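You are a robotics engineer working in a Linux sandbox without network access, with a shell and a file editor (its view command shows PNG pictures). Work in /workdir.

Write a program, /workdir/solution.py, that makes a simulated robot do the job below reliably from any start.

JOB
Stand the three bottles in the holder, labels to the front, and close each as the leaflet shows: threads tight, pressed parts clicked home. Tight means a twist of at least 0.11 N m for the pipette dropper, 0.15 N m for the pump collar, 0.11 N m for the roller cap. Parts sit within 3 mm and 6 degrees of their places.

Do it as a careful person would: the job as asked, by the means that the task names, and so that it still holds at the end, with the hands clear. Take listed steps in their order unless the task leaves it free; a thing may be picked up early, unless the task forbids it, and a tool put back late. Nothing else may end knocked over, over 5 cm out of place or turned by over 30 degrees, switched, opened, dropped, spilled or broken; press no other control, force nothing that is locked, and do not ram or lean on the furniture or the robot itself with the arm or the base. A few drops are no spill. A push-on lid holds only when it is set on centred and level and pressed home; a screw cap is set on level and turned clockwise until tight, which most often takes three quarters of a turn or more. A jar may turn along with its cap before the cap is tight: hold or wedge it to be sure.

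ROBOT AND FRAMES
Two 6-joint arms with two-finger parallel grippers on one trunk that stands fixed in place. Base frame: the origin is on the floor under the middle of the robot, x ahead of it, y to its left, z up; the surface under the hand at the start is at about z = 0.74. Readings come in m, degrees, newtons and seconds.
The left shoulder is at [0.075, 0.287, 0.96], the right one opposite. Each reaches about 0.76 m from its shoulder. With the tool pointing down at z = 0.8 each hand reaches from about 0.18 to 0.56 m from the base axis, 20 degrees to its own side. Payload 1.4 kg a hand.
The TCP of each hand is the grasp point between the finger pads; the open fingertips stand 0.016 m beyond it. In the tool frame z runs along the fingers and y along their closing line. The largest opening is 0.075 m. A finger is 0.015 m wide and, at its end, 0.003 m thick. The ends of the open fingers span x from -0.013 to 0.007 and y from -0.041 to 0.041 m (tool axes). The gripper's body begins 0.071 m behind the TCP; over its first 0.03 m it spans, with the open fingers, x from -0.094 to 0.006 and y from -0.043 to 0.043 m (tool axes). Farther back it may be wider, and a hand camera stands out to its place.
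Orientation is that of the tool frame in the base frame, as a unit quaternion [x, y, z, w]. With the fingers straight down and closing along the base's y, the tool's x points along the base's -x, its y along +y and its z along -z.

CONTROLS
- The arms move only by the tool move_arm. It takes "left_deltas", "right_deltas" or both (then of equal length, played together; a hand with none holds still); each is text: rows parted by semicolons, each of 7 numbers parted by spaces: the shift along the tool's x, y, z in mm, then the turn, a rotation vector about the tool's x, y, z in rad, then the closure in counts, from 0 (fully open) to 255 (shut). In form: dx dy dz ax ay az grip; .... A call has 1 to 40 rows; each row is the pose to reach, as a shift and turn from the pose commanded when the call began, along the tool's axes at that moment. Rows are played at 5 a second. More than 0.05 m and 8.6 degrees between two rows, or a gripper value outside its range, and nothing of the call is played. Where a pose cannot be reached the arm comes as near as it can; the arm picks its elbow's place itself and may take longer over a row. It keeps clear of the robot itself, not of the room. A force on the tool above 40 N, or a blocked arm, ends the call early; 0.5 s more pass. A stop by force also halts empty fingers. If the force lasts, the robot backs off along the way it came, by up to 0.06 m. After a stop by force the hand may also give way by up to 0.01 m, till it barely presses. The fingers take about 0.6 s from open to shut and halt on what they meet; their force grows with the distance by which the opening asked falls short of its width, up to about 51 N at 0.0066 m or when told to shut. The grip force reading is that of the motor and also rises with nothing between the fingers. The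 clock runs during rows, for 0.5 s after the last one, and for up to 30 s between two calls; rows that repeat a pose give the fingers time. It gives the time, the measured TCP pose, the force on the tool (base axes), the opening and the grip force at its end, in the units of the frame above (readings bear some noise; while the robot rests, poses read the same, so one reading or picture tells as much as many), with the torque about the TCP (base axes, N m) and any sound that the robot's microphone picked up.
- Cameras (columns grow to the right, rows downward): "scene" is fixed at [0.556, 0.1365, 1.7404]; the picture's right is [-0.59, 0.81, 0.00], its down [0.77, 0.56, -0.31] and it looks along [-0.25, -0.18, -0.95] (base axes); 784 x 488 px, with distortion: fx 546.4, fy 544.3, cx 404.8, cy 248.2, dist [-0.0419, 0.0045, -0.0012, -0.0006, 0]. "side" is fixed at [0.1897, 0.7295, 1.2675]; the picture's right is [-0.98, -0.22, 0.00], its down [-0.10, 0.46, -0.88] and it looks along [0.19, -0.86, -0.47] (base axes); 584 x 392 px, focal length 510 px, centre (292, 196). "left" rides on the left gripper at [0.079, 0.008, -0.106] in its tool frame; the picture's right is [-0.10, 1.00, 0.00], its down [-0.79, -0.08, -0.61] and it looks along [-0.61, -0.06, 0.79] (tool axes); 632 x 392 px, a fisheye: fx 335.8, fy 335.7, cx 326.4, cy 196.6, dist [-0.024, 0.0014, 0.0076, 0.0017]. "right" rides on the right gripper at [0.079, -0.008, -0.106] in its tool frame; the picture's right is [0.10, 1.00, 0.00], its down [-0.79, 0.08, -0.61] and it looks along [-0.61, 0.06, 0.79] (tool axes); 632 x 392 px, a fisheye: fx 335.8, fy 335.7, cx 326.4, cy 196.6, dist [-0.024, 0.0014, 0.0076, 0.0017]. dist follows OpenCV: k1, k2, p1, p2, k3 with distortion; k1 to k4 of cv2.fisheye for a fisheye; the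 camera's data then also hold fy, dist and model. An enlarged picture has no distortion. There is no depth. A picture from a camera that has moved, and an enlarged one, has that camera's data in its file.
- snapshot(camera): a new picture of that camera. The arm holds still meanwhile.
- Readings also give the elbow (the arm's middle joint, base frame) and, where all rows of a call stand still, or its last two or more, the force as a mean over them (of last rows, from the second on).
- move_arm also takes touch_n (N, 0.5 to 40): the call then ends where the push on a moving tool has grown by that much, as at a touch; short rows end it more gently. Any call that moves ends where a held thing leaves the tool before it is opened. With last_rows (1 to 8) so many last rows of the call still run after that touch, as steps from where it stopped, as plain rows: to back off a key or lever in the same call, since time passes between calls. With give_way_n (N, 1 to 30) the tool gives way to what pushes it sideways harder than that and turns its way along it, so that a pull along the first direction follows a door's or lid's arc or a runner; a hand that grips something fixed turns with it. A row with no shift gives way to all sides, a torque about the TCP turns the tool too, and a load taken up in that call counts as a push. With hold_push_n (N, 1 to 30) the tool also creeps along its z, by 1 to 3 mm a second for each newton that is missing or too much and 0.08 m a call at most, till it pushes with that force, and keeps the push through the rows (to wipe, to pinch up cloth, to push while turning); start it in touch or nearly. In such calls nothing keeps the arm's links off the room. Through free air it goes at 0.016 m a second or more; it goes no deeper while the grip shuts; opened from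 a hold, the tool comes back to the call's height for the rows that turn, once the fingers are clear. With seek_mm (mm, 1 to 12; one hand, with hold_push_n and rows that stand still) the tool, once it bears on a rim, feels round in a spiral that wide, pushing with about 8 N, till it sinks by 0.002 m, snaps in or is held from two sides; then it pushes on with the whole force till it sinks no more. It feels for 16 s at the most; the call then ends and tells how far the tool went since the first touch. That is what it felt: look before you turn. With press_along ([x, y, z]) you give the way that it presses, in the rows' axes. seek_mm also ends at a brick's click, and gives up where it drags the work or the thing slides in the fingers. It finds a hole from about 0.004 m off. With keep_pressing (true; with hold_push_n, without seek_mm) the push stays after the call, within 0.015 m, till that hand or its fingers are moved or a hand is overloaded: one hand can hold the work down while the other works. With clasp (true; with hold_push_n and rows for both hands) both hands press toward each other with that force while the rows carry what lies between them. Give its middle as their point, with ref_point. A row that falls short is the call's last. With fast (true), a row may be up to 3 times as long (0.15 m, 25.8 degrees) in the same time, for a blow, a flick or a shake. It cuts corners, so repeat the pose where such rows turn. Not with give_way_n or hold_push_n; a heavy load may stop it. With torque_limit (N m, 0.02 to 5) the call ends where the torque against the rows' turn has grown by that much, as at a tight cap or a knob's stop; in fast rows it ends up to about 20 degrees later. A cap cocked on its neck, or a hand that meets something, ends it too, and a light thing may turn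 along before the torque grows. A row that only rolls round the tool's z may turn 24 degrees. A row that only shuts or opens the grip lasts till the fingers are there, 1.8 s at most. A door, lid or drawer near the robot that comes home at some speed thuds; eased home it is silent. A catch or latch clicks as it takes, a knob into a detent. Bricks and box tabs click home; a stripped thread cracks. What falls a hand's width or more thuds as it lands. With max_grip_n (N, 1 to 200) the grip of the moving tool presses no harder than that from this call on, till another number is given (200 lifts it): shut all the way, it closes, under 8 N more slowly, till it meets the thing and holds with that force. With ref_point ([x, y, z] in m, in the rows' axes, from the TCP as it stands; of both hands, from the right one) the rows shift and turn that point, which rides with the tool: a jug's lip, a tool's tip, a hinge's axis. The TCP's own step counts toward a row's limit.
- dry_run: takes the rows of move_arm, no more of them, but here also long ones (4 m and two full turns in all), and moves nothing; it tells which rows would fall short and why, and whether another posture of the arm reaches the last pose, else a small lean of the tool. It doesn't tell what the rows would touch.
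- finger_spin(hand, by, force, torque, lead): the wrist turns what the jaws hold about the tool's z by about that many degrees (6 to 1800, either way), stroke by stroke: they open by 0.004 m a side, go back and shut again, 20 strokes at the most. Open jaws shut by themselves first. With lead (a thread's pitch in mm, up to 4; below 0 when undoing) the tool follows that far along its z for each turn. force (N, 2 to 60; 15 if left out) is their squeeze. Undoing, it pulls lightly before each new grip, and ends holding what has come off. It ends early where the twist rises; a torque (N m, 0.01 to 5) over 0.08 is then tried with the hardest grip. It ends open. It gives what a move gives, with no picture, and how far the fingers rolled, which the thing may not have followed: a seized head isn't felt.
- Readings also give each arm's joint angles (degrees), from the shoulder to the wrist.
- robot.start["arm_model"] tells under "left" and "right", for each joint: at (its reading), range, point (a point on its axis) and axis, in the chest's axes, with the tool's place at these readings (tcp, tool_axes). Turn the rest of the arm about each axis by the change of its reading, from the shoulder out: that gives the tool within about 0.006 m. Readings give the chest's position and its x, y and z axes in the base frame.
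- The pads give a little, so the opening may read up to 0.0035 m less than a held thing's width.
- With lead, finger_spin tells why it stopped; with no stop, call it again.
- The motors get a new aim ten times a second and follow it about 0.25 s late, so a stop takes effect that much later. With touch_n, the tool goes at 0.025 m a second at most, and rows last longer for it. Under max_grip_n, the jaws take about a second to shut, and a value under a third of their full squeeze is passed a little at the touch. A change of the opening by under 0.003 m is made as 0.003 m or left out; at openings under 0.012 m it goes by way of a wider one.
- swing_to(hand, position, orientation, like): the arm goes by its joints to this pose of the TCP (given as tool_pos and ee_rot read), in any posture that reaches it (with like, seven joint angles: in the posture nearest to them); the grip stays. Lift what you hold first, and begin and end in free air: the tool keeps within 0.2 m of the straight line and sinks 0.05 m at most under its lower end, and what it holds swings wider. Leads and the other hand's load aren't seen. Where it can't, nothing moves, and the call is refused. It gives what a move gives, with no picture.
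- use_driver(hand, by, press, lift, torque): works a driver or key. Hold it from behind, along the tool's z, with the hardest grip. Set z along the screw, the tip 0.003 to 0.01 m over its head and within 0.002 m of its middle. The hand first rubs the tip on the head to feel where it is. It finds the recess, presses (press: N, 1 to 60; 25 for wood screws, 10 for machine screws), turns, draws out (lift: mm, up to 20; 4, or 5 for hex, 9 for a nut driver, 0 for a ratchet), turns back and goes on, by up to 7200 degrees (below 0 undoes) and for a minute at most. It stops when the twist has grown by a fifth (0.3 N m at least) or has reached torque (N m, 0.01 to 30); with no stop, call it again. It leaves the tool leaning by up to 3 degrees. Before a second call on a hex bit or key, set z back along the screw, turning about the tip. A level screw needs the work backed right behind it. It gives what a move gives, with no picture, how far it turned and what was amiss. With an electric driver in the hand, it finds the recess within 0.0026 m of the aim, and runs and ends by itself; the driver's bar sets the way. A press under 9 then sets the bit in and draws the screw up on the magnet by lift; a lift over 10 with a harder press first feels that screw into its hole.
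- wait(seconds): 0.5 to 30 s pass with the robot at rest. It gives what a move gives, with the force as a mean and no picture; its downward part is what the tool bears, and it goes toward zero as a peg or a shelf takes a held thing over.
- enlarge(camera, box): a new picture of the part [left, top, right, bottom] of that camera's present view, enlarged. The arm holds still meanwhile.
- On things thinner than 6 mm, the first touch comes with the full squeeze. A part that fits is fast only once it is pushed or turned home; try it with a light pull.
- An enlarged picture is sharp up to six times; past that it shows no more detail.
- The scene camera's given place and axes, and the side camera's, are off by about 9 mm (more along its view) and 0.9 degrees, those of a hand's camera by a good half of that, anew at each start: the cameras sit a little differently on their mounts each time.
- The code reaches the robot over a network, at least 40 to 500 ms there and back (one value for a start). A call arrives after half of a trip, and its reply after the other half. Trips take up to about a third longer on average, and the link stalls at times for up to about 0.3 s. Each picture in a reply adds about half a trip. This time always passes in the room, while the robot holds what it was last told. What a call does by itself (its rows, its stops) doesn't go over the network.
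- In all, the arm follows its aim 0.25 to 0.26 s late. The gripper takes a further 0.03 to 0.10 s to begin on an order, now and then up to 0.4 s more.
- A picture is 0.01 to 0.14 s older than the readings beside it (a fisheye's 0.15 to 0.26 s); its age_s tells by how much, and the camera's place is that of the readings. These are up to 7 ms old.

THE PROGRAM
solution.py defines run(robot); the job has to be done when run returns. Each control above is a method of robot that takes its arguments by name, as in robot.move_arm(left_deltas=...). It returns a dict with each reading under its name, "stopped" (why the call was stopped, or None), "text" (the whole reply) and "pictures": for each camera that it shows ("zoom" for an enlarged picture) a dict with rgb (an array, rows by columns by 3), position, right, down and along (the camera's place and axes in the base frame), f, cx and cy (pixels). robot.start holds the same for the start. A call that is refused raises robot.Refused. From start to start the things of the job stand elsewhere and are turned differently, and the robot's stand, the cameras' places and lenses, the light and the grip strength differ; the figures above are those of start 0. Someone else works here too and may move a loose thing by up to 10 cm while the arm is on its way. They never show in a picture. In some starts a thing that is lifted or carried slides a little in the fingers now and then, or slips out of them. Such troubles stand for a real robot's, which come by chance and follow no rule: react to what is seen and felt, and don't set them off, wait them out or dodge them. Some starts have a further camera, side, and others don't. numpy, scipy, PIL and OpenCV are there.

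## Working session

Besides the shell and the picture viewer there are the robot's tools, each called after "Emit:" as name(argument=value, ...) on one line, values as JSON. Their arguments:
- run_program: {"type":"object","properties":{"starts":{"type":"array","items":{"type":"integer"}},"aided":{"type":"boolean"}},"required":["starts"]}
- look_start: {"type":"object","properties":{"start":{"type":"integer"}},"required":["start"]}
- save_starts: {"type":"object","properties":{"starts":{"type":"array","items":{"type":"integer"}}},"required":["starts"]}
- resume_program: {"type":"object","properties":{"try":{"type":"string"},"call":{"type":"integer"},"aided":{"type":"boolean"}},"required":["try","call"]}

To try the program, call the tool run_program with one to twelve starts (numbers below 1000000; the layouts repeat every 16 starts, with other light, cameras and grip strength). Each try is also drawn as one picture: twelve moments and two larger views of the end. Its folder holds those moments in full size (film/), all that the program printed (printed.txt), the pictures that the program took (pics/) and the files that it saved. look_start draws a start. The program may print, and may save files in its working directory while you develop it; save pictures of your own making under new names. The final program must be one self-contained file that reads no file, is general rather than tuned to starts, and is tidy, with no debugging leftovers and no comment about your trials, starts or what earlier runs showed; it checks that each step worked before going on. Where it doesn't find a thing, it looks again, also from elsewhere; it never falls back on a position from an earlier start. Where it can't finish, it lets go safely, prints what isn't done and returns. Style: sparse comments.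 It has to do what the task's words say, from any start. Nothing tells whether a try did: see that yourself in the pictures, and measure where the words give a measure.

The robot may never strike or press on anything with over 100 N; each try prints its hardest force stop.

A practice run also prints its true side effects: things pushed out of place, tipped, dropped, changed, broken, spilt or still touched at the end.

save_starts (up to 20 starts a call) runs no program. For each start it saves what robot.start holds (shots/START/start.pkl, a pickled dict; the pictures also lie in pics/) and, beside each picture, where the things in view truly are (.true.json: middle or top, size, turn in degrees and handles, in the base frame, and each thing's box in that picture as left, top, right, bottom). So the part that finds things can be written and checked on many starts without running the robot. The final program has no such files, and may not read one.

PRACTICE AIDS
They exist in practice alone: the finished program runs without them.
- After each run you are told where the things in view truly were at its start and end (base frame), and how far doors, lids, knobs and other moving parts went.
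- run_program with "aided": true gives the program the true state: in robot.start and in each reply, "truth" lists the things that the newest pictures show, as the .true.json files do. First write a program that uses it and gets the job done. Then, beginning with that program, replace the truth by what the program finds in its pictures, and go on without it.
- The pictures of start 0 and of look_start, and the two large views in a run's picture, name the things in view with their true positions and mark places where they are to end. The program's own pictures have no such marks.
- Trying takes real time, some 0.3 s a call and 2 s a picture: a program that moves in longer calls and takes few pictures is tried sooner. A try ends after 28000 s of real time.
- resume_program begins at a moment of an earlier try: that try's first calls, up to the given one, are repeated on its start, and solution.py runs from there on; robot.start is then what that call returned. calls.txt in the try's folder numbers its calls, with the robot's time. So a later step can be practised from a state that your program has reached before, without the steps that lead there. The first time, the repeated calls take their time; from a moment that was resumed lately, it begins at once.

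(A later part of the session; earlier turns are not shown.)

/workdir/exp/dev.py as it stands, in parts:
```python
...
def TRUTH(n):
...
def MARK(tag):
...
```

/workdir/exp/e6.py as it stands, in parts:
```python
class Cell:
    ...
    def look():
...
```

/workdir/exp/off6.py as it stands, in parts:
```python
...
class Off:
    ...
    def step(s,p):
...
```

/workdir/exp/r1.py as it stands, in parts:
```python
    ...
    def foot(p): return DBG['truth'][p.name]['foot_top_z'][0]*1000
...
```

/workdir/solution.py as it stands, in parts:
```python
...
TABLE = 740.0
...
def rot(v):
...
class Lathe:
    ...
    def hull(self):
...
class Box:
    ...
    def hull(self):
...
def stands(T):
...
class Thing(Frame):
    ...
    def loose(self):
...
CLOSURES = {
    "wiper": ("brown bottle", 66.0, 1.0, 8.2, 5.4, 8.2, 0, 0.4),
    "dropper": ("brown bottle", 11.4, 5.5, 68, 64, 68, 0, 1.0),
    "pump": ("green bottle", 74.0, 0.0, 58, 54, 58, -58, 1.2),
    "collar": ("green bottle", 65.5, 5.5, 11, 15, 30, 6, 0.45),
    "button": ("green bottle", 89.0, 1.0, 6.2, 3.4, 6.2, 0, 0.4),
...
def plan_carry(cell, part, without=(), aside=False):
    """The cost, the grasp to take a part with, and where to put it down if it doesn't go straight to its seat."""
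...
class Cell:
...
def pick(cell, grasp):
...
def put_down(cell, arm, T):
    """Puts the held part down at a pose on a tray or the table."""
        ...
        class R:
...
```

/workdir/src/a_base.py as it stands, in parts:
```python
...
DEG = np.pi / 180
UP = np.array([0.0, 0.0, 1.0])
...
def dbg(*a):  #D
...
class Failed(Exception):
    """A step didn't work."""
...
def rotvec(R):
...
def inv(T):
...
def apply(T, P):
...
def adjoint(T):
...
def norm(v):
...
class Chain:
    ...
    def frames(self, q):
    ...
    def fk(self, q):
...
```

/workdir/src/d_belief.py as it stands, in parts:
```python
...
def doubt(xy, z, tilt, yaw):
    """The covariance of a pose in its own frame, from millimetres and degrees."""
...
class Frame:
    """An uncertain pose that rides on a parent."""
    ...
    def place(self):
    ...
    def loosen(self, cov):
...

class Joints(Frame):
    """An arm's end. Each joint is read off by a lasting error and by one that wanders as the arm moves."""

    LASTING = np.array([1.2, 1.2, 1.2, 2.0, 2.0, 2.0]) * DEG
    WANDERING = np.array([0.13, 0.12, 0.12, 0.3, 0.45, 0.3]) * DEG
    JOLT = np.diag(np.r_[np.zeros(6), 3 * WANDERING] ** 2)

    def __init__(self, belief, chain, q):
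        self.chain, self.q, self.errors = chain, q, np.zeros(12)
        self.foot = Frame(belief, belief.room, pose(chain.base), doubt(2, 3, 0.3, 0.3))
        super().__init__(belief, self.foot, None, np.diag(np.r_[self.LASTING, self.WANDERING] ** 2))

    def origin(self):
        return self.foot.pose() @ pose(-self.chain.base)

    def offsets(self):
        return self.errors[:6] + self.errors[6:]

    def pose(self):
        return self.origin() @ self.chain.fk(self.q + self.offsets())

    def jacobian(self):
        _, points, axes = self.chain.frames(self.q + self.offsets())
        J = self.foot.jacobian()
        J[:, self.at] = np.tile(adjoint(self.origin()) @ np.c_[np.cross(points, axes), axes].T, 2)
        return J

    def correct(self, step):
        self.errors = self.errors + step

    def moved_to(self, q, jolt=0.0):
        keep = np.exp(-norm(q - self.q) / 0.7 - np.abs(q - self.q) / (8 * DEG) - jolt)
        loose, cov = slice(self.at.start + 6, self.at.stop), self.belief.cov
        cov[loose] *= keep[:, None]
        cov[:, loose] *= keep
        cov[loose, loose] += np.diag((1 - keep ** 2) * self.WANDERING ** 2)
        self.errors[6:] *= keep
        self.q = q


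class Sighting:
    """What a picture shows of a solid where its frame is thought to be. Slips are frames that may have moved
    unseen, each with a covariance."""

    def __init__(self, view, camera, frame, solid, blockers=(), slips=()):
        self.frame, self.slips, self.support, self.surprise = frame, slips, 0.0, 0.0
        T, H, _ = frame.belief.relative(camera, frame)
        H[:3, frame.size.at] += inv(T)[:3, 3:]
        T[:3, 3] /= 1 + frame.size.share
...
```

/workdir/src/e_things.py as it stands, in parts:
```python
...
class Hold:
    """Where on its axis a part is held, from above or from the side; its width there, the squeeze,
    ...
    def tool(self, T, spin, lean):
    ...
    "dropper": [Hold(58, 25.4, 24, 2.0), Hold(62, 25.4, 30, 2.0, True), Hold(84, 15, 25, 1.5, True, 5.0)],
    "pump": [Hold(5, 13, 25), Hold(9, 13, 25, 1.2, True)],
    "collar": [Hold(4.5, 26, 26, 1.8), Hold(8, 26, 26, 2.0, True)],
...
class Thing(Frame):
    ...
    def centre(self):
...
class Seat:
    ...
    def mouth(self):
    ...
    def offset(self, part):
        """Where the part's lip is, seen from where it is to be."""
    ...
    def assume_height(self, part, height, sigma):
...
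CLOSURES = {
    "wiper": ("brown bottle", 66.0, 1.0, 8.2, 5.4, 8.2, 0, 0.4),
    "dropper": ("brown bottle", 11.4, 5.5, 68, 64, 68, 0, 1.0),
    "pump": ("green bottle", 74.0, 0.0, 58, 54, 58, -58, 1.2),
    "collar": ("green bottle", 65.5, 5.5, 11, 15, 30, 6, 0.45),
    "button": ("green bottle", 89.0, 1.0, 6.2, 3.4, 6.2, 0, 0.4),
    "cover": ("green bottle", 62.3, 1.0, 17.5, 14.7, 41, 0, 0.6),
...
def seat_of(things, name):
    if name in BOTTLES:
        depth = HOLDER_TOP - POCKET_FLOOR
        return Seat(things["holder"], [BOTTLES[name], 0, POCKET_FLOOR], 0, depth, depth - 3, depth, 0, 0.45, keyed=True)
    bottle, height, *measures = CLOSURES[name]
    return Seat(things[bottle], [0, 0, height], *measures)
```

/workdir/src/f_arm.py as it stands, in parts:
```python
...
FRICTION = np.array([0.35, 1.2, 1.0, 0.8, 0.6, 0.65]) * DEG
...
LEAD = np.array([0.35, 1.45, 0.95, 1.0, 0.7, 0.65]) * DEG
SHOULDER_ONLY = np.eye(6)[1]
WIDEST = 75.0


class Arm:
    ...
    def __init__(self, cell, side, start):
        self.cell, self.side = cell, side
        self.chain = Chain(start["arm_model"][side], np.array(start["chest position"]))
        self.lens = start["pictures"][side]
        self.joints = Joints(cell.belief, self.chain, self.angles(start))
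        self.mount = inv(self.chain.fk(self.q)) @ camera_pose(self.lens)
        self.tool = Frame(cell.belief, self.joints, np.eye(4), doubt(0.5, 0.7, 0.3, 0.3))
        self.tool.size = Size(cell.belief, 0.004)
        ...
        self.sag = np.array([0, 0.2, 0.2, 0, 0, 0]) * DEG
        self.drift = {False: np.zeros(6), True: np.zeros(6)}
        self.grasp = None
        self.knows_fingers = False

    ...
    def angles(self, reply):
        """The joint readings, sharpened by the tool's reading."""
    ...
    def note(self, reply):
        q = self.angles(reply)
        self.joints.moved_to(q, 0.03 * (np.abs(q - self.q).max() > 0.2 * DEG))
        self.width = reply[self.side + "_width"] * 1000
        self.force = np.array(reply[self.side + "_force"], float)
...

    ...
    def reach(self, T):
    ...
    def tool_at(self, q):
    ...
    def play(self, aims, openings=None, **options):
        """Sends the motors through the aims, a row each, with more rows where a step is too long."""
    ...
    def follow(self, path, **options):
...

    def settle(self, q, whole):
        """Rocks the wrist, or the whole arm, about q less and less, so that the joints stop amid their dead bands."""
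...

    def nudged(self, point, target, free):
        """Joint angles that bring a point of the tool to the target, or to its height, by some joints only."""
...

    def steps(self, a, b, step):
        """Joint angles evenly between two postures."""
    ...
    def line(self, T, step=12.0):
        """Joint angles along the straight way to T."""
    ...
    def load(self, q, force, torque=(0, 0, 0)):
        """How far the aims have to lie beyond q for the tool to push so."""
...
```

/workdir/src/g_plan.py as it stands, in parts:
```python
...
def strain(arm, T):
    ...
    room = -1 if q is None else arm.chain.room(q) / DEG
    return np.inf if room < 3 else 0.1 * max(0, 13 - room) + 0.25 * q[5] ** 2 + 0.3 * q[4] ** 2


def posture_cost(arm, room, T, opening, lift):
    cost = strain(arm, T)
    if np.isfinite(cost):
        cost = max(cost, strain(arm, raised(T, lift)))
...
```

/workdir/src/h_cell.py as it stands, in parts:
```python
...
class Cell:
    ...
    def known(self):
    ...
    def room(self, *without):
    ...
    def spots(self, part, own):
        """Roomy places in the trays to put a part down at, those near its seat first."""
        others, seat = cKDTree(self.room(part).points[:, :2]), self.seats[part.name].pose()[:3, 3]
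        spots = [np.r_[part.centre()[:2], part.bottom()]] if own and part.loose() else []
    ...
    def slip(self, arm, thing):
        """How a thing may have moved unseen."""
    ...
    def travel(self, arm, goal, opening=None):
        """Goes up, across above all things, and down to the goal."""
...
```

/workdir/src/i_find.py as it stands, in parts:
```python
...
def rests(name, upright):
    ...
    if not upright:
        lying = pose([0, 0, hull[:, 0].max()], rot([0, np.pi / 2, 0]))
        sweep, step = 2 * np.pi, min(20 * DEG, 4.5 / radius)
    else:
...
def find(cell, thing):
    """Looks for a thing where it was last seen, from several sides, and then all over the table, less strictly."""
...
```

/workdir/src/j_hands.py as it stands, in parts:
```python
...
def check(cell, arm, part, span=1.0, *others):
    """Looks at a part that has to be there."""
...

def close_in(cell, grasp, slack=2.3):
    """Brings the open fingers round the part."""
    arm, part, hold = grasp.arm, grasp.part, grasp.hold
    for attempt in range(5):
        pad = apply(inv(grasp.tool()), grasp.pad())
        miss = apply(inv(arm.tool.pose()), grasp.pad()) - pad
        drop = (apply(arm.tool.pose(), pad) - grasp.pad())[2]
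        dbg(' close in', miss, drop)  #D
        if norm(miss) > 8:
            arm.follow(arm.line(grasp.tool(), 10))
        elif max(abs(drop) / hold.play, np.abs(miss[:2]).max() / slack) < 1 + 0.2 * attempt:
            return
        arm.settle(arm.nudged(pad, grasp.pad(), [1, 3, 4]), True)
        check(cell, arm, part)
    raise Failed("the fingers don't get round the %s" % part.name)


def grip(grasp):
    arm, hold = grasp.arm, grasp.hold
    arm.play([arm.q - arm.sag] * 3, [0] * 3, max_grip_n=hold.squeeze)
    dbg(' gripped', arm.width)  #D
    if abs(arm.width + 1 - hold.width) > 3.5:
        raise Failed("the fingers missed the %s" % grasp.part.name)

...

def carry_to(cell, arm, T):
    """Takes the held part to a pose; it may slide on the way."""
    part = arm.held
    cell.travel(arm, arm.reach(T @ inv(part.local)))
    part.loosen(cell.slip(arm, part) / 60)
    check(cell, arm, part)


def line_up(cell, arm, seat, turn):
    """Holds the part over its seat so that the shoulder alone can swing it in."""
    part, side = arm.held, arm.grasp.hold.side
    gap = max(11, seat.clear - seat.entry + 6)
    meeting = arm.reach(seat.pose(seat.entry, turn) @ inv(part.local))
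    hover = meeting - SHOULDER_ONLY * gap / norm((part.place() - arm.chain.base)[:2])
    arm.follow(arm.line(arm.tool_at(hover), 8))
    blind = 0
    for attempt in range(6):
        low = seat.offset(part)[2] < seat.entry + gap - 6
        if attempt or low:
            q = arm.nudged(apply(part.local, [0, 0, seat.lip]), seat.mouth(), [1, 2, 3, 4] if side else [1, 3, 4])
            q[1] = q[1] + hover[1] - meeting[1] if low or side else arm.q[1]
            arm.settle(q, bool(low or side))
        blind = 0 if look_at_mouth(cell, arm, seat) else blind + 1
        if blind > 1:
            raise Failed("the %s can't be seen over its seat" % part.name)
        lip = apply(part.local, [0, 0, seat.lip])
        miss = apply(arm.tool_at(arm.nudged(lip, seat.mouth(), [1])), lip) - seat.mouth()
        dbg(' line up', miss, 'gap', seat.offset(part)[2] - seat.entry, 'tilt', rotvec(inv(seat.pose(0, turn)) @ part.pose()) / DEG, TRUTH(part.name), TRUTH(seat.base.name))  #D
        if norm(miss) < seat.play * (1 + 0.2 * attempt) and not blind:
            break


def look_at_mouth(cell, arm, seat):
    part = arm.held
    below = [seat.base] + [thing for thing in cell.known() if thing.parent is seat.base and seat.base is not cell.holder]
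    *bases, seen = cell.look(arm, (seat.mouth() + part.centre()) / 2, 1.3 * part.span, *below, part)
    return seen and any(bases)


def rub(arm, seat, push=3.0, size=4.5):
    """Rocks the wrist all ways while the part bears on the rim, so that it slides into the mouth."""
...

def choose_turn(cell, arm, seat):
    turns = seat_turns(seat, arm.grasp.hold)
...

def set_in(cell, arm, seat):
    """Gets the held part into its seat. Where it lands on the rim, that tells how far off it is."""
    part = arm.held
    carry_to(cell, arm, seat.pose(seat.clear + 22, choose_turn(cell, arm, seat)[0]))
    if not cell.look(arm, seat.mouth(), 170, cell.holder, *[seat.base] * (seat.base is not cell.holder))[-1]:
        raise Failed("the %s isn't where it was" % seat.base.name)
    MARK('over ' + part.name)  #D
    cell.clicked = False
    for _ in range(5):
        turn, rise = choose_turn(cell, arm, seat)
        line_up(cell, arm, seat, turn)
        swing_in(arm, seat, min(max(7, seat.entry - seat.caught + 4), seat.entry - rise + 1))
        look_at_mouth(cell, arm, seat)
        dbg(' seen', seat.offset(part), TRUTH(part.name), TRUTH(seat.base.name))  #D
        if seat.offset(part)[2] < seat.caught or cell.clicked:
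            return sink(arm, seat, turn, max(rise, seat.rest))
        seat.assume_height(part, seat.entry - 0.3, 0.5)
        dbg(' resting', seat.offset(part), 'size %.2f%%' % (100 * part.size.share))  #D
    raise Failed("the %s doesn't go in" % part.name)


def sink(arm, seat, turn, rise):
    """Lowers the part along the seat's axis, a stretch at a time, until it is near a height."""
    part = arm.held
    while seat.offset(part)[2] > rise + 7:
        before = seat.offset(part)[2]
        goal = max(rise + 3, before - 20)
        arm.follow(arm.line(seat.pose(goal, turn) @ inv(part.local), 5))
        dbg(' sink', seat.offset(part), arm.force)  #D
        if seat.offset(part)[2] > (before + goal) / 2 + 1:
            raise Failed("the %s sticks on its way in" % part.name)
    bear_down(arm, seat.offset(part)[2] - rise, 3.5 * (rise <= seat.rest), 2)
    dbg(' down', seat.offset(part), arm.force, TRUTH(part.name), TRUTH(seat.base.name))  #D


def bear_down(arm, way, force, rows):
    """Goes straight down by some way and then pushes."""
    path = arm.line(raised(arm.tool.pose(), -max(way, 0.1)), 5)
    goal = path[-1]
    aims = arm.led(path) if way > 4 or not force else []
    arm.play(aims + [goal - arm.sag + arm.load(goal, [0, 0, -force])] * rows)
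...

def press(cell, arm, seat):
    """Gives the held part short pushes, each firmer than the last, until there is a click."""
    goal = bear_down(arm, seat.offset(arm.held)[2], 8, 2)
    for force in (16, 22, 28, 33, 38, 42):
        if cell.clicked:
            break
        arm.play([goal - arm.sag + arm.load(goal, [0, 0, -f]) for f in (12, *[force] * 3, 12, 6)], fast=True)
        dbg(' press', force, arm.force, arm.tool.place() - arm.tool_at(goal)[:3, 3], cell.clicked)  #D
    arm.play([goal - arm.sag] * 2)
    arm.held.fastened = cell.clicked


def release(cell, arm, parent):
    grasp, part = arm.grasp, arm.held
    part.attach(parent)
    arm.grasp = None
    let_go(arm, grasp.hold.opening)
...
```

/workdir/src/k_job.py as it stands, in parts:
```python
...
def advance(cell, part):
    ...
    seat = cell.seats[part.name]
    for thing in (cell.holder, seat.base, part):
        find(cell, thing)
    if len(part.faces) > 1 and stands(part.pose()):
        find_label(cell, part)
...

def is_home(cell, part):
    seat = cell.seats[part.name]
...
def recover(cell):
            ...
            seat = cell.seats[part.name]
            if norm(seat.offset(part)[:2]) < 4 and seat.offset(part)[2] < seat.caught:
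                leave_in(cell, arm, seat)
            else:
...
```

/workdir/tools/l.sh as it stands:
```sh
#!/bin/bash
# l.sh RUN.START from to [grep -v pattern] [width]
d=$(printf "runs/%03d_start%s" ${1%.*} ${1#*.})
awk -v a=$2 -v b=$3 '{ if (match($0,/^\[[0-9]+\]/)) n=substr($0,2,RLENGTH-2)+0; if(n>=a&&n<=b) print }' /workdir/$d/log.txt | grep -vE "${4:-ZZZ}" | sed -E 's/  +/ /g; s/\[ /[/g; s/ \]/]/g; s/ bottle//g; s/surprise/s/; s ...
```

```bash
cd /workdir && tools/l.sh 19.39 487 590 'pic |settle|guesses|rivals' 170 | head -90
```

```text
[487] fit holder sup 0.88 weak 0.67 n 242 s 1.3 [-1.65 2.03 0.54 0.38 0.29 -0.14]
[487] fit blue SLIP sup 0.71 weak 0.39 n 165 s 1.7 [-1.31 0.56 -1.82 -0.24 0.79 1.]
[487] ===== over cap t=971 real 2254
[487] turn 10.000 cost 0.021 rise 0.000
[489] fit blue sup 0.72 weak 0.34 n 278 s 2.8 [-2.58 1.49 -0.47 0.23 0.01 0.3]
[489] fit cap sup 0.66 weak 0.45 n 320 s 0.5 [0.04 0.09 -0.05 -0.01 -0.01 -0.]
[489] line up [0.77 -2.56 -0.] gap 7.955 tilt [0.53 -0.7 -0.16] <cap [518 -150 843 874] y-118 t1> <blue b [515 -148 754 828] y-36 t0>
[491] fit blue sup 0.75 weak 0.44 n 279 s 0.6 [-0.42 0.34 0.11 0.1 0.03 -0.01]
[491] fit cap sup 0.70 weak 0.51 n 319 s 0.5 [0.03 0.02 -0.08 -0.01 0.02 -0.]
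[491] line up [0.46 0.33 -0.] gap 7.378 tilt [1.22 -0.18 0.03] <cap [518 -148 842 873] y-117 t2> <blue b [515 -148 754 828] y-36 t0>
[492] swung in [0.13 -0.34 17.54] entry 20 [-9.3 -3.4 0.] lag [0.09 2.25 -0.1 -0.11 -0.02 0.04]
[493] fit blue SLIP sup 0.83 weak 0.59 n 224 s 3.8 [-0.99 -4.55 -12.41 -1.34 0.53 -0.09]
[493] fit cap sup 0.70 weak 0.56 n 318 s 0.3 [0.01 0.03 -0.04 0.01 0.02 -0.]
[493] seen [0.18 0.63 19.4] <cap [515 -149 823 854] y-117 t1> <blue b [515 -149 754 829] y-36 t1>
[493] resting [0.13 0.53 19.55]
[493] turn 10.000 cost 0.002 rise 0.000
[496] fit blue SLIP sup 0.57 weak 0.28 n 278 s 2.3 [2.41 5.27 6.77 0.53 -0.58 1.18]
[496] fit cap SLIP sup 0.68 weak 0.44 n 318 s 0.2 [0.5 0.44 0.09 1.03 -1.23 0.01]
[496] line up [-2.79 -2.72 0.] gap -5.441 tilt [0.98 -0.71 -1.27] <cap [515 -150 830 861] y-118 t1> <blue b [515 -149 761 836] y-36 t1>
[498] fit blue SLIP sup 0.60 weak 0.13 n 302 s 4.2 [3.55 7.4 13.75 1.07 -0.7 0.25]
[498] fit cap sup 0.68 weak 0.49 n 322 s 2.7 [-0.17 -0.17 -0.05 -0.32 0.28 -0.]
[498] line up [-3.75 -3.24 0.] gap -4.159 tilt [1.46 -1. -1.36] <cap [518 -148 844 877] y-117 t2> <blue b [520 -147 775 851] y-36 t2>
[500] fit blue SLIP sup 0.61 weak 0.10 n 332 s 5.9 [8.27 14.71 20.92 3.22 -1.81 0.2]
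[500] fit cap sup 0.65 weak 0.47 n 319 s 1.5 [-0.01 -0.06 -0.11 -0.11 0.11 -0.]
[500] line up [-3.55 -3.15 0.] gap -4.004 tilt [1.43 -0.89 -1.37] <cap [525 -144 858 892] y-117 t5> <blue b [528 -142 789 867] y-35 t5>
[502] fit blue SLIP sup 0.46 weak 0.11 n 307 s 5.1 [8.22 17.09 18.43 3.17 -1.74 0.29]
[502] fit cap sup 0.64 weak 0.41 n 321 s 0.9 [-0.03 0. -0.02 -0.08 0.09 -0.]
[502] line up [-4.51 -3.61 0.] gap 0.027 tilt [2.05 -1.1 -1.33] <cap [529 -140 867 901] y-117 t7> <blue b [534 -137 798 877] y-35 t7>
[504] NOT SEEN blue SLIP sup 0.35 weak 0.20 n 350 s 4.8 [9.65 19.86 16.75 3.29 -1.93 0.3]
[504] fit cap sup 0.64 weak 0.41 n 320 s 0.7 [-0.02 -0.02 -0.02 -0.06 0.06 -0.]
[504] line up [2.68 2.06 0.] gap 25.546 tilt [5.77 -3.97 -0.97] <cap [532 -138 877 913] y-117 t9> <blue b [538 -134 808 888] y-35 t9>
[506] NOT SEEN blue SLIP sup 0.33 weak 0.08 n 347 s 4.9 [8.8 17.98 17.53 3.02 -1.88 0.39]
[506] fit cap sup 0.65 weak 0.39 n 325 s 0.8 [-0.03 -0.01 -0.04 -0.04 0.06 -0.]
[506] TROUBLE the cap can't be seen over its seat
[510] fit cap sup 0.69 weak 0.40 n 383 s 3.0 [-0.88 -1.08 0.5 -2.49 2.18 -0.02]
[515] NOT SEEN cap SLIP sup 0.24 weak 0.09 n 341 s 4.3 [-13.34 -10.05 -15.05 4.65 -4.28 -0.26]
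[519] ===== cap t=1043 real 2419
[519] LOOK left [484.66 119.02 740.] 0 ['cap']
[522] fit holder sup 0.60 weak 0.51 n 181 s 2.5 [-1.83 1.05 -3.79 0.27 0.45 -0.44]
[522] NOT SEEN rack
[522] fit white tray sup 0.88 weak 0.65 n 260 s 2.6 [1.93 -1.6 2.03 -0.09 -0.22 0.08]
[522] NOT SEEN grey tray
[523] fit cap sup 0.62 weak 0.42 n 249 s 1.6 [-6.93 2.09 -2.42 -5.71 -0.78 0.]
[523] FOUND cap [501.2 143.43 763.] [0.72 0.7 0.01] <cap [497 145 747 775] y-46 t90>
[523] PLAN direct cap 16.327 here 0.407 there 1.415
[523] PLAN cap 8.388 left h 21 lean 8.000 spin 0.000 via (array([501.2 , 143.43, 750.64]), np.float64(3.3161255787892263))
[525] fit cap sup 0.68 weak 0.38 n 304 s 3.4 [-4.35 -2.29 -4.42 0.63 1.19 -0.57]
[525] close in [8.78 -1.53 26.01] 27.109
[528] fit cap sup 0.57 weak 0.25 n 441 s 2.0 [-1.69 -1. -2.42 0.13 0.51 -0.23]
[528] close in [3.61 2.57 2.06] 2.620
[530] fit cap sup 0.62 weak 0.33 n 437 s 1.8 [-0.95 -1.08 -1.85 0.18 0.47 -0.25]
[530] close in [4.24 5.27 6.59] 7.244
[533] fit cap sup 0.58 weak 0.24 n 430 s 1.2 [-0.58 -0.71 -0.95 0.14 0.13 -0.12]
[533] close in [-0.05 1.11 -2.94] -2.910
[534] gripped 22.800
[536] fit cap sup 0.48 weak 0.16 n 339 s 1.1 [0.03 -0.36 0.43 -0.24 -0.2 -0.01]
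[536] ===== held cap t=1094 real 2502
[538] NOT SEEN cap sup 0.44 weak 0.11 n 340 s 0.5 [0.14 -0.01 0.05 0.08 0.04 0.01]
[538] TROUBLE the cap isn't where it should be
[541] fit cap sup 0.48 weak 0.17 n 340 s 0.4 [0.23 -0.01 0.09 0.07 -0.11 0.02]
[546] fit cap SLIP sup 0.56 weak 0.31 n 316 s 1.9 [-3.7 -1.31 1.06 -0.25 10.39 -0.17]
[546] left cap [420.93 61.83 764.21] [22.73 97.4 -18.91] <cap [433 55 742 774] y-78 t98>
[549] ===== cap t=1126 real 2566
[549] PLAN direct cap inf here 0.181 there 1.962
[549] PLAN cap 11.244 right h 21 lean 8.000 spin 0.000 via (array([375.58, -310.87, 743.73]), np.float64(1.5707963267948966))
[552] fit cap sup 0.61 weak 0.36 n 276 s 0.9 [-0.39 0.51 -3.29 0.1 0.8 0.06]
[552] close in [7.2 -0.62 34.22] 34.894
[555] fit cap sup 0.50 weak 0.09 n 382 s 5.4 [-0.18 0.59 1.57 -1.68 -0.09 0.12]
[555] close in [2.37 -6.97 8.34] 8.798
[558] fit cap sup 0.51 weak 0.11 n 419 s 3.4 [-0.48 0.9 -0.33 -1. 0.08 0.13]
[558] close in [0.48 0.32 0.95] 1.008
[559] gripped 22.500
[561] NOT SEEN cap sup 0.32 weak 0.12 n 327 s 2.2 [0.53 -2.28 -0.53 -4.95 -1.46 -0.02]
[561] TROUBLE the cap isn't where it should be
[565] NOT SEEN cap sup 0.33 weak 0.15 n 328 s 2.8 [1.1 -2.24 -1.45 -5.14 -4.64 -0.02]
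[569] NOT SEEN cap sup 0.33 weak 0.12 n 331 s 2.5 [2.51 -2.66 0.57 -6.41 -4.91 -0.03]
[573] NOT SEEN cap sup 0.37 weak 0.13 n 321 s 0.9 [-0.08 -0.16 -0.47 0.2 0.61 -0.01]
[573] ===== cap t=1186 real 2704
[573] PLAN direct cap inf here 0.057 there 1.480
[573] PLAN cap 8.846 left h 21 lean 8.000 spin 0.000 via (array([434.3 , 55.87, 744.27]), np.float64(4.71238898038469))
[574] TROUBLE the left arm can't reach
[578] NOT SEEN cap sup 0.31 weak 0.12 n 324 s 2.2 [3.07 -0.05 1.18 1.11 -5.26 -0.04]
[582] NOT SEEN cap sup 0.31 weak 0.10 n 334 s 2.6 [1.03 -3.08 -0.15 -6.98 -0.67 -0.03]
[586] NOT SEEN cap sup 0.32 weak 0.13 n 368 s 3.4 [-3.53 2.3 -3.73 6.12 5.07 0.01]
[586] ===== cap t=1220 real 2809
[586] PLAN direct cap 5.209 here 0.018 there 1.438
[586] PLAN cap 5.209 left h 21 lean -17.000 spin 0.000 via None
[587] TROUBLE the left arm can't reach
```

```bash
cd /workdir && cat > /tmp/e1.py <<'EOF'
import sys; sys.path.insert(0,'/workdir')
from tools.ed import *
# ---- joints
cut('src/d_belief.py','class Joints(Frame):','class Sighting:','''class Joints(Frame):
    """An arm's end. Each joint is read off by a lasting error, by one that wanders with the posture, and by its play."""

    ERRORS = np.array([[1.2, 1.2, 1.2, 2.0, 2.0, 2.0],
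                       [0.08, 0.12, 0.12, 0.3, 0.35, 0.25],
                       [0.15, 0.03, 0.03, 0.45, 0.4, 0.3]]) * DEG
    JOLT = np.diag((ERRORS * [[0], [2.5], [2]]).ravel() ** 2)

    def __init__(self, belief, chain, q):
        self.chain, self.q, self.errors = chain, q, np.zeros((3, 6))
        self.foot = Frame(belief, belief.room, pose(chain.base), doubt(2, 3, 0.3, 0.3))
        super().__init__(belief, self.foot, None, np.diag(self.ERRORS.ravel() ** 2))

    def origin(self):
        return self.foot.pose() @ pose(-self.chain.base)

    def offsets(self):
        """The errors that will still hold after a move."""
        return self.errors[:2].sum(0)

    def pose(self):
        return self.origin() @ self.chain.fk(self.q + self.errors.sum(0))

    def jacobian(self):
        _, points, axes = self.chain.frames(self.q + self.errors.sum(0))
        J = self.foot.jacobian()
        J[:, self.at] = np.tile(adjoint(self.origin()) @ np.c_[np.cross(points, axes), axes].T, 3)
        return J

    def correct(self, step):
        self.errors = self.errors + step.reshape(3, 6)

    def forget(self, wandering, play, scale=1.0):
        """Keeps these shares of what is known of the two errors that change."""
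        keep, cov = np.r_[np.ones(6), np.full(6, wandering), play], self.belief.cov
        cov[self.at] *= keep[:, None]
        cov[:, self.at] *= keep
        self.loosen(np.diag((1 - keep ** 2) * (scale * self.ERRORS.ravel()) ** 2))
        self.errors = self.errors * keep.reshape(3, 6)

    def moved_to(self, q):
        self.forget(np.exp(-norm(q - self.q) / 0.7), np.abs(q - self.q) < 0.3 * DEG)
        self.q = q


''')
# ---- arm
sub('src/f_arm.py','''        q = self.angles(reply)
        self.joints.moved_to(q, 0.03 * (np.abs(q - self.q).max() > 0.2 * DEG))
''','''        self.joints.moved_to(self.angles(reply))
''')
sub('src/f_arm.py',"        self.drift = {False: np.zeros(6), True: np.zeros(6)}\n","        self.drift = np.zeros(6)\n")
sub('src/f_arm.py',"WIDEST = 75.0\n","WRIST, WRIST_AND_SHOULDER, ALL_BUT_ENDS = [3, 4], [1, 3, 4], [1, 2, 3, 4]\nWIDEST = 75.0\n")
cut('src/f_arm.py','    def settle(self','    def nudged','''    def settle(self, q, joints):
        """Rocks some joints about q less and less, so that they stop amid their dead bands; the others stay."""
        rocked = np.isin(np.arange(6), joints)
        rocking = rocked * FRICTION * [0, 1, -1, -1, 1, 0]
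        sizes = np.linspace(3.0, 1.05, 14) if joints == WRIST else np.linspace(3.8, 1.3, 20)
        middle = np.where(rocked, q, self.q) - self.sag - self.drift
        self.play([middle + size * (-1) ** i * rocking for i, size in enumerate([*sizes, 0, 0])], fast=True)
        self.joints.forget(1.0, np.array([0, 1, 1, 0, 0, 1]), 0.4)
        self.drift[WRIST] += 0.4 * np.clip(self.q - q, -0.6 * DEG, 0.6 * DEG)[WRIST]
        dbg('  settle', joints, (self.q - q) / DEG)  #D

''')
# ---- plan
cut('src/g_plan.py','    return np.inf if room < 3 else','\n\ndef posture_cost','''    if room < 0.5:
        return np.inf
    near_end = 0.1 * max(0, 13 - room) + 6 * max(0, 3.5 - room)
    return near_end + 0.03 * max(0, -30 - q[2] / DEG) + 0.25 * q[5] ** 2 + 0.3 * q[4] ** 2
''')
# ---- things
sub('src/e_things.py','"pump": [Hold(5, 13, 25)','"pump": [Hold(6.5, 13, 25)')
sub('src/e_things.py','1.0, 8.2, 5.4, 8.2, 0, 0.4)','1.0, 8.2, 4.5, 8.2, 0, 0.55)',0)
sub('src/e_things.py','1.0, 6.2, 3.4, 6.2, 0, 0.4)','1.0, 6.2, 2.9, 6.2, 0, 0.55)')
sub('src/e_things.py','5.5, 11, 15, 30, 6, 0.45)','5.5, 11, 15, 30, 6, 0.55)')
sub('src/e_things.py','depth - 3, depth, 0, 0.45,','depth - 4, depth, 0, 0.6,')
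# ---- hands
cut('src/j_hands.py','def close_in(','def grip(','''def close_in(cell, grasp, slack=2.3):
    """Brings the open fingers round the part."""
    arm, part, hold = grasp.arm, grasp.part, grasp.hold
    seen = True
    for attempt in range(14):
        pad, leeway = apply(inv(grasp.tool()), grasp.pad()), 1 + 0.07 * attempt
        miss = apply(inv(arm.tool.pose()), grasp.pad()) - pad
        level = abs((apply(arm.tool.pose(), pad) - grasp.pad())[2]) < hold.play * leeway
        dbg(' close in', miss, (apply(arm.tool.pose(), pad) - grasp.pad())[2], 'seen' * seen)  #D
        there = level and np.abs(miss[:2]).max() < slack * leeway
        if there and seen:
            return
        if not there:
            if norm(miss) > 8:
                arm.follow(arm.line(grasp.tool(), 10))
            arm.settle(arm.nudged(pad, grasp.pad(), WRIST_AND_SHOULDER), WRIST if level else WRIST_AND_SHOULDER)
        seen = there or norm(miss) > 8
        if seen:
            check(cell, arm, part)
    raise Failed("the fingers don't get round the %s" % grasp.part.name)


''')
cut('src/j_hands.py','def carry_to(','def choose_turn(','''def carry_to(cell, arm, T):
    """Takes the held part to a pose and tells whether it is seen there; it may slide on the way."""
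    part = arm.held
    cell.travel(arm, arm.reach(T @ inv(part.local)))
    part.loosen(cell.slip(arm, part) / 60)
    return cell.look(arm, part.centre(), part.span, part)[0]


def landing(arm, seat):
    """Where the held part would meet its base if only the shoulder moved, seen from the mouth."""
    lip = apply(arm.held.local, [0, 0, seat.lip])
    way = apply(arm.tool_at(arm.nudged(lip, seat.mouth(), [1])) - arm.tool_at(arm.q), lip)
    return apply(arm.tool.pose(), lip) + way - seat.mouth()


def line_up(cell, arm, seat, turn, aim):
    """Holds the part over its seat so that the shoulder alone can swing it in, to a point beside the mouth's middle."""
    part, joints = arm.held, ALL_BUT_ENDS if arm.grasp.hold.side else WRIST
    gap = max(14, seat.clear - seat.entry + 8)
    per_mm = SHOULDER_ONLY / norm((part.place() - arm.chain.base)[:2])
    arm.follow(arm.line(arm.tool_at(arm.reach(seat.pose(seat.entry, turn) @ inv(part.local)) - gap * per_mm), 8))
    blind = 0
    for attempt in range(5):
        lacking = seat.entry + gap - seat.offset(part)[2]
        if lacking > 7 and joints == WRIST:
            arm.follow(arm.steps(arm.q, arm.q - lacking * per_mm, 5))
        q = arm.nudged(apply(part.local, [0, 0, seat.lip]), seat.mouth() + aim, sorted({1, *joints}))
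        arm.settle(q - gap * per_mm, joints)
        blind = 0 if look_at_mouth(cell, arm, seat) else blind + 1
        dbg(' line up', landing(arm, seat)[:2], 'aim', aim[:2], 'gap', seat.offset(part)[2] - seat.entry, 'tilt', rotvec(inv(seat.pose(0, turn)) @ part.pose()) / DEG, TRUTH(part.name), TRUTH(seat.base.name))  #D
        if blind > 1 or (attempt and seat.offset(part)[2] < seat.entry - 2):
            raise Failed("the %s can't be lined up over its seat" % part.name)
        if norm(landing(arm, seat) - aim) < seat.play * (1 + 0.35 * attempt) and not blind:
            break


def look_at_mouth(cell, arm, seat):
    part = arm.held
    below = [seat.base] + [thing for thing in cell.known() if thing.parent is seat.base and seat.base is not cell.holder]
    *bases, seen = cell.look(arm, (seat.mouth() + part.centre()) / 2, 1.3 * part.span, *below, part)
    return seen and any(bases)


def swing_in(arm, seat, depth):
    """Lowers the part by the shoulder while friction holds the other joints."""
    held = arm.q - arm.sag
    lip = apply(arm.held.local, [0, 0, seat.lip])
    fall = arm.nudged(lip, seat.mouth() - depth * UP, [1])[1] - arm.q[1]
    ramp = np.linspace(LEAD[1], LEAD[1] + 0.2 * DEG + fall, 4 + int(abs(fall) / (0.8 * DEG)))
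    arm.play([held + SHOULDER_ONLY * x for x in (*ramp, ramp[-1])])
    dbg(' swung in', seat.offset(arm.held), 'entry', seat.entry, arm.force, 'lag', (arm.aim - arm.q) / DEG)  #D


def rub(arm):
    """Rocks the wrist all ways while the part bears lightly on a bevel, so that it slides off it into the mouth."""
    middle = arm.q + arm.load(arm.q, [0, 0, -2]) + SHOULDER_ONLY * LEAD[1] - arm.sag
    sizes = [3.0, 4.0, *np.linspace(4.5, 2, 9), 0, 0]
    arm.play([middle + size * FRICTION * [0, 0, 0, np.cos(2.6 * i), np.sin(2.6 * i), 0] for i, size in enumerate(sizes)],
             fast=True)
    arm.joints.forget(1.0, np.array([0, 1, 1, 0, 0, 1]))


def likeliest_mouth(misses):
    """Where the mouth is, from where it is seen, given the places at which the part came down on the rim."""
    grid = np.array([[x, y, 0] for x in np.linspace(-3, 3, 31) for y in np.linspace(-3, 3, 31)])
    chance = np.exp(-0.5 * (grid ** 2).sum(1) / 0.9 ** 2)
    for miss in misses:
        chance *= 1 - 0.85 * np.exp(-0.5 * ((grid - miss)[:, :2] ** 2).sum(1) / 0.7 ** 2)
    return grid[chance.argmax()]


''')
cut('src/j_hands.py','def set_in(','def bear_down(','''def set_in(cell, arm, seat):
    """Gets the held part into its seat. Where it lands on the rim, that tells how far off it is."""
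    part = arm.held
    if not carry_to(cell, arm, seat.pose(seat.clear + 22, choose_turn(cell, arm, seat)[0])):
        raise Failed("the %s isn't seen in the fingers" % part.name)
    if not cell.look(arm, seat.mouth(), 170, cell.holder, *[seat.base] * (seat.base is not cell.holder))[-1]:
        raise Failed("the %s isn't where it was" % seat.base.name)
    MARK('over ' + part.name)  #D
    cell.clicked, misses, swerve = False, [], np.zeros(3)
    for _ in range(8):
        turn, rise = choose_turn(cell, arm, seat)
        line_up(cell, arm, seat, turn, likeliest_mouth(misses) - swerve)
        expected = landing(arm, seat)
        swing_in(arm, seat, min(max(7, seat.entry - seat.caught + 4), seat.entry - rise + 1))
        if seat.offset(part)[2] > seat.caught - 1 and not cell.clicked:
            rub(arm)
            dbg(' rubbed', seat.offset(part))  #D
        look_at_mouth(cell, arm, seat)
        dbg(' seen', seat.offset(part), TRUTH(part.name), TRUTH(seat.base.name))  #D
        if cell.clicked or (seat.offset(part)[2] < seat.caught and norm(seat.offset(part)[:2]) < 3):
            return sink(arm, seat, turn, max(rise, seat.rest))
        seat.assume_height(part, seat.entry - 0.3, 0.6)
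        landed = seat.pose()[:3, :3] @ (seat.offset(part) * [1, 1, 0])
        swerve += 0.5 * bool(misses) * (np.clip(landed - expected, -2, 2) - swerve)
        misses.append(landed)
        dbg(' resting', landed[:2], 'expected', expected[:2], 'size %.2f%%' % (100 * part.size.share))  #D
    raise Failed("the %s doesn't go in" % part.name)


def sink(arm, seat, turn, rise):
    """Lowers the part along the seat's axis, a stretch at a time, until it is near a height."""
    part = arm.held
    while seat.offset(part)[2] > rise + 12:
        before = seat.offset(part)[2]
        arm.follow(arm.line(seat.pose(max(rise + 3, before - 20), turn) @ inv(part.local), 5))
        if seat.offset(part)[2] > before - 5:
            rub(arm)
        dbg(' sink', seat.offset(part), arm.force)  #D
        if seat.offset(part)[2] > before - 3:
            raise Failed("the %s sticks on its way in" % part.name)
    bear_down(arm, seat.offset(part)[2] - rise, 3.5 * (rise <= seat.rest), 2)
    if rise <= seat.rest and seat.offset(part)[2] > rise + 2.5:
        rub(arm)
    dbg(' down', seat.offset(part), arm.force, TRUTH(part.name), TRUTH(seat.base.name))  #D


''')
cut('src/j_hands.py','def press(','def release(','''def press(cell, arm, seat):
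    """Gives the held part short pushes, each firmer than the last, until there is a click."""
    goal = bear_down(arm, seat.offset(arm.held)[2], 8, 2)
    with suppress(Failed):
        for force in (18, 25, 31, 37, 42, 47, 51):
            if cell.clicked:
                break
            arm.play([goal - arm.sag + arm.load(goal, [0, 0, -f]) for f in (14, force, force, 12, 6)], fast=True)
            dbg(' press', force, arm.force, arm.tool.place() - arm.tool_at(goal)[:3, 3], cell.clicked)  #D
        arm.play([goal - arm.sag] * 2)
    arm.held.fastened = cell.clicked
    if seat.offset(arm.held)[2] > seat.entry:
        raise Failed("the %s came out again" % arm.held.name)


''')
# ---- job
sub('src/k_job.py',"seat.offset(part)[2] < seat.caught:\n                leave_in","seat.offset(part)[2] < max(seat.caught, seat.entry - 2):\n                leave_in")
EOF
python3 /tmp/e1.py && grep -n "offsets()\|\.errors\|WANDERING\|moved_to\|settle(" src/*.py exp/dev.py | cut -c1-160
```

```text
src/d_belief.py:109:        self.chain, self.q, self.errors = chain, q, np.zeros((3, 6))
src/d_belief.py:118:        return self.errors[:2].sum(0)
src/d_belief.py:121:        return self.origin() @ self.chain.fk(self.q + self.errors.sum(0))
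src/d_belief.py:124:        _, points, axes = self.chain.frames(self.q + self.errors.sum(0))
src/d_belief.py:130:        self.errors = self.errors + step.reshape(3, 6)
src/d_belief.py:138:        self.errors = self.errors * keep.reshape(3, 6)
src/d_belief.py:140:    def moved_to(self, q):
src/f_arm.py:50:        self.joints.moved_to(self.angles(reply))
src/f_arm.py:58:        return None if q is None else q - self.joints.offsets()
src/f_arm.py:67:        return self.joints.origin() @ self.chain.fk(q + self.joints.offsets()) @ self.tool.local
src/f_arm.py:114:    def settle(self, q, joints):
src/j_hands.py:26:            arm.settle(arm.nudged(pad, grasp.pad(), WRIST_AND_SHOULDER), WRIST if level else WRIST_AND_SHOULDER)
src/j_hands.py:103:        arm.settle(q - gap * per_mm, joints)
```

```bash
cd /workdir && cat > /tmp/e2.py <<'EOF'
import sys; sys.path.insert(0,'/workdir')
from tools.ed import *
sub('src/h_cell.py',"cKDTree(self.room(part).points[:, :2]), self.seats","cKDTree(self.room(*[part] * own).points[:, :2]), self.seats")
sub('src/i_find.py',"        lying = pose([0, 0, hull[:, 0].max()], rot([0, np.pi / 2, 0]))\n","        R = rot([0, {\"wiper\": 71, \"pump\": 82}.get(name, 90) * DEG, 0])\n        lying = pose([0, 0, -(hull @ R[2]).min()], R)\n")
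sub('src/k_job.py','''    for thing in (cell.holder, seat.base, part):
        find(cell, thing)
''','''    if part.name in CLOSURES and not part.known and part.last_seen is None:
        uncover(cell, part)
    for thing in (cell.holder, seat.base, part):
        find(cell, thing)
''')
sub('src/k_job.py','def is_home(','''def uncover(cell, part):
    """A part that hasn't shown yet may be under one that lies on its side; that one is set aside."""
    for other in cell.known():
        if other.loose() and not stands(other.pose()):
            part.last_seen = np.r_[other.centre()[:2], TABLE]
            cost, grasp, spot = plan_carry(cell, other, aside=True)
            if np.isfinite(cost):
                pick(cell, grasp)
                return put_down(cell, grasp.arm, spot)


def is_home(''')
EOF
python3 /tmp/e2.py && python3 tools/mk.py exp/m3.py && python3 -c "
import importlib.util as u
s=u.spec_from_file_location('s','solution.py');m=u.module_from_spec(s);s.loader.exec_module(m);print('ok')" && python3 -m pyflakes solution.py 2>/dev/null | head
```

```text
ok
```

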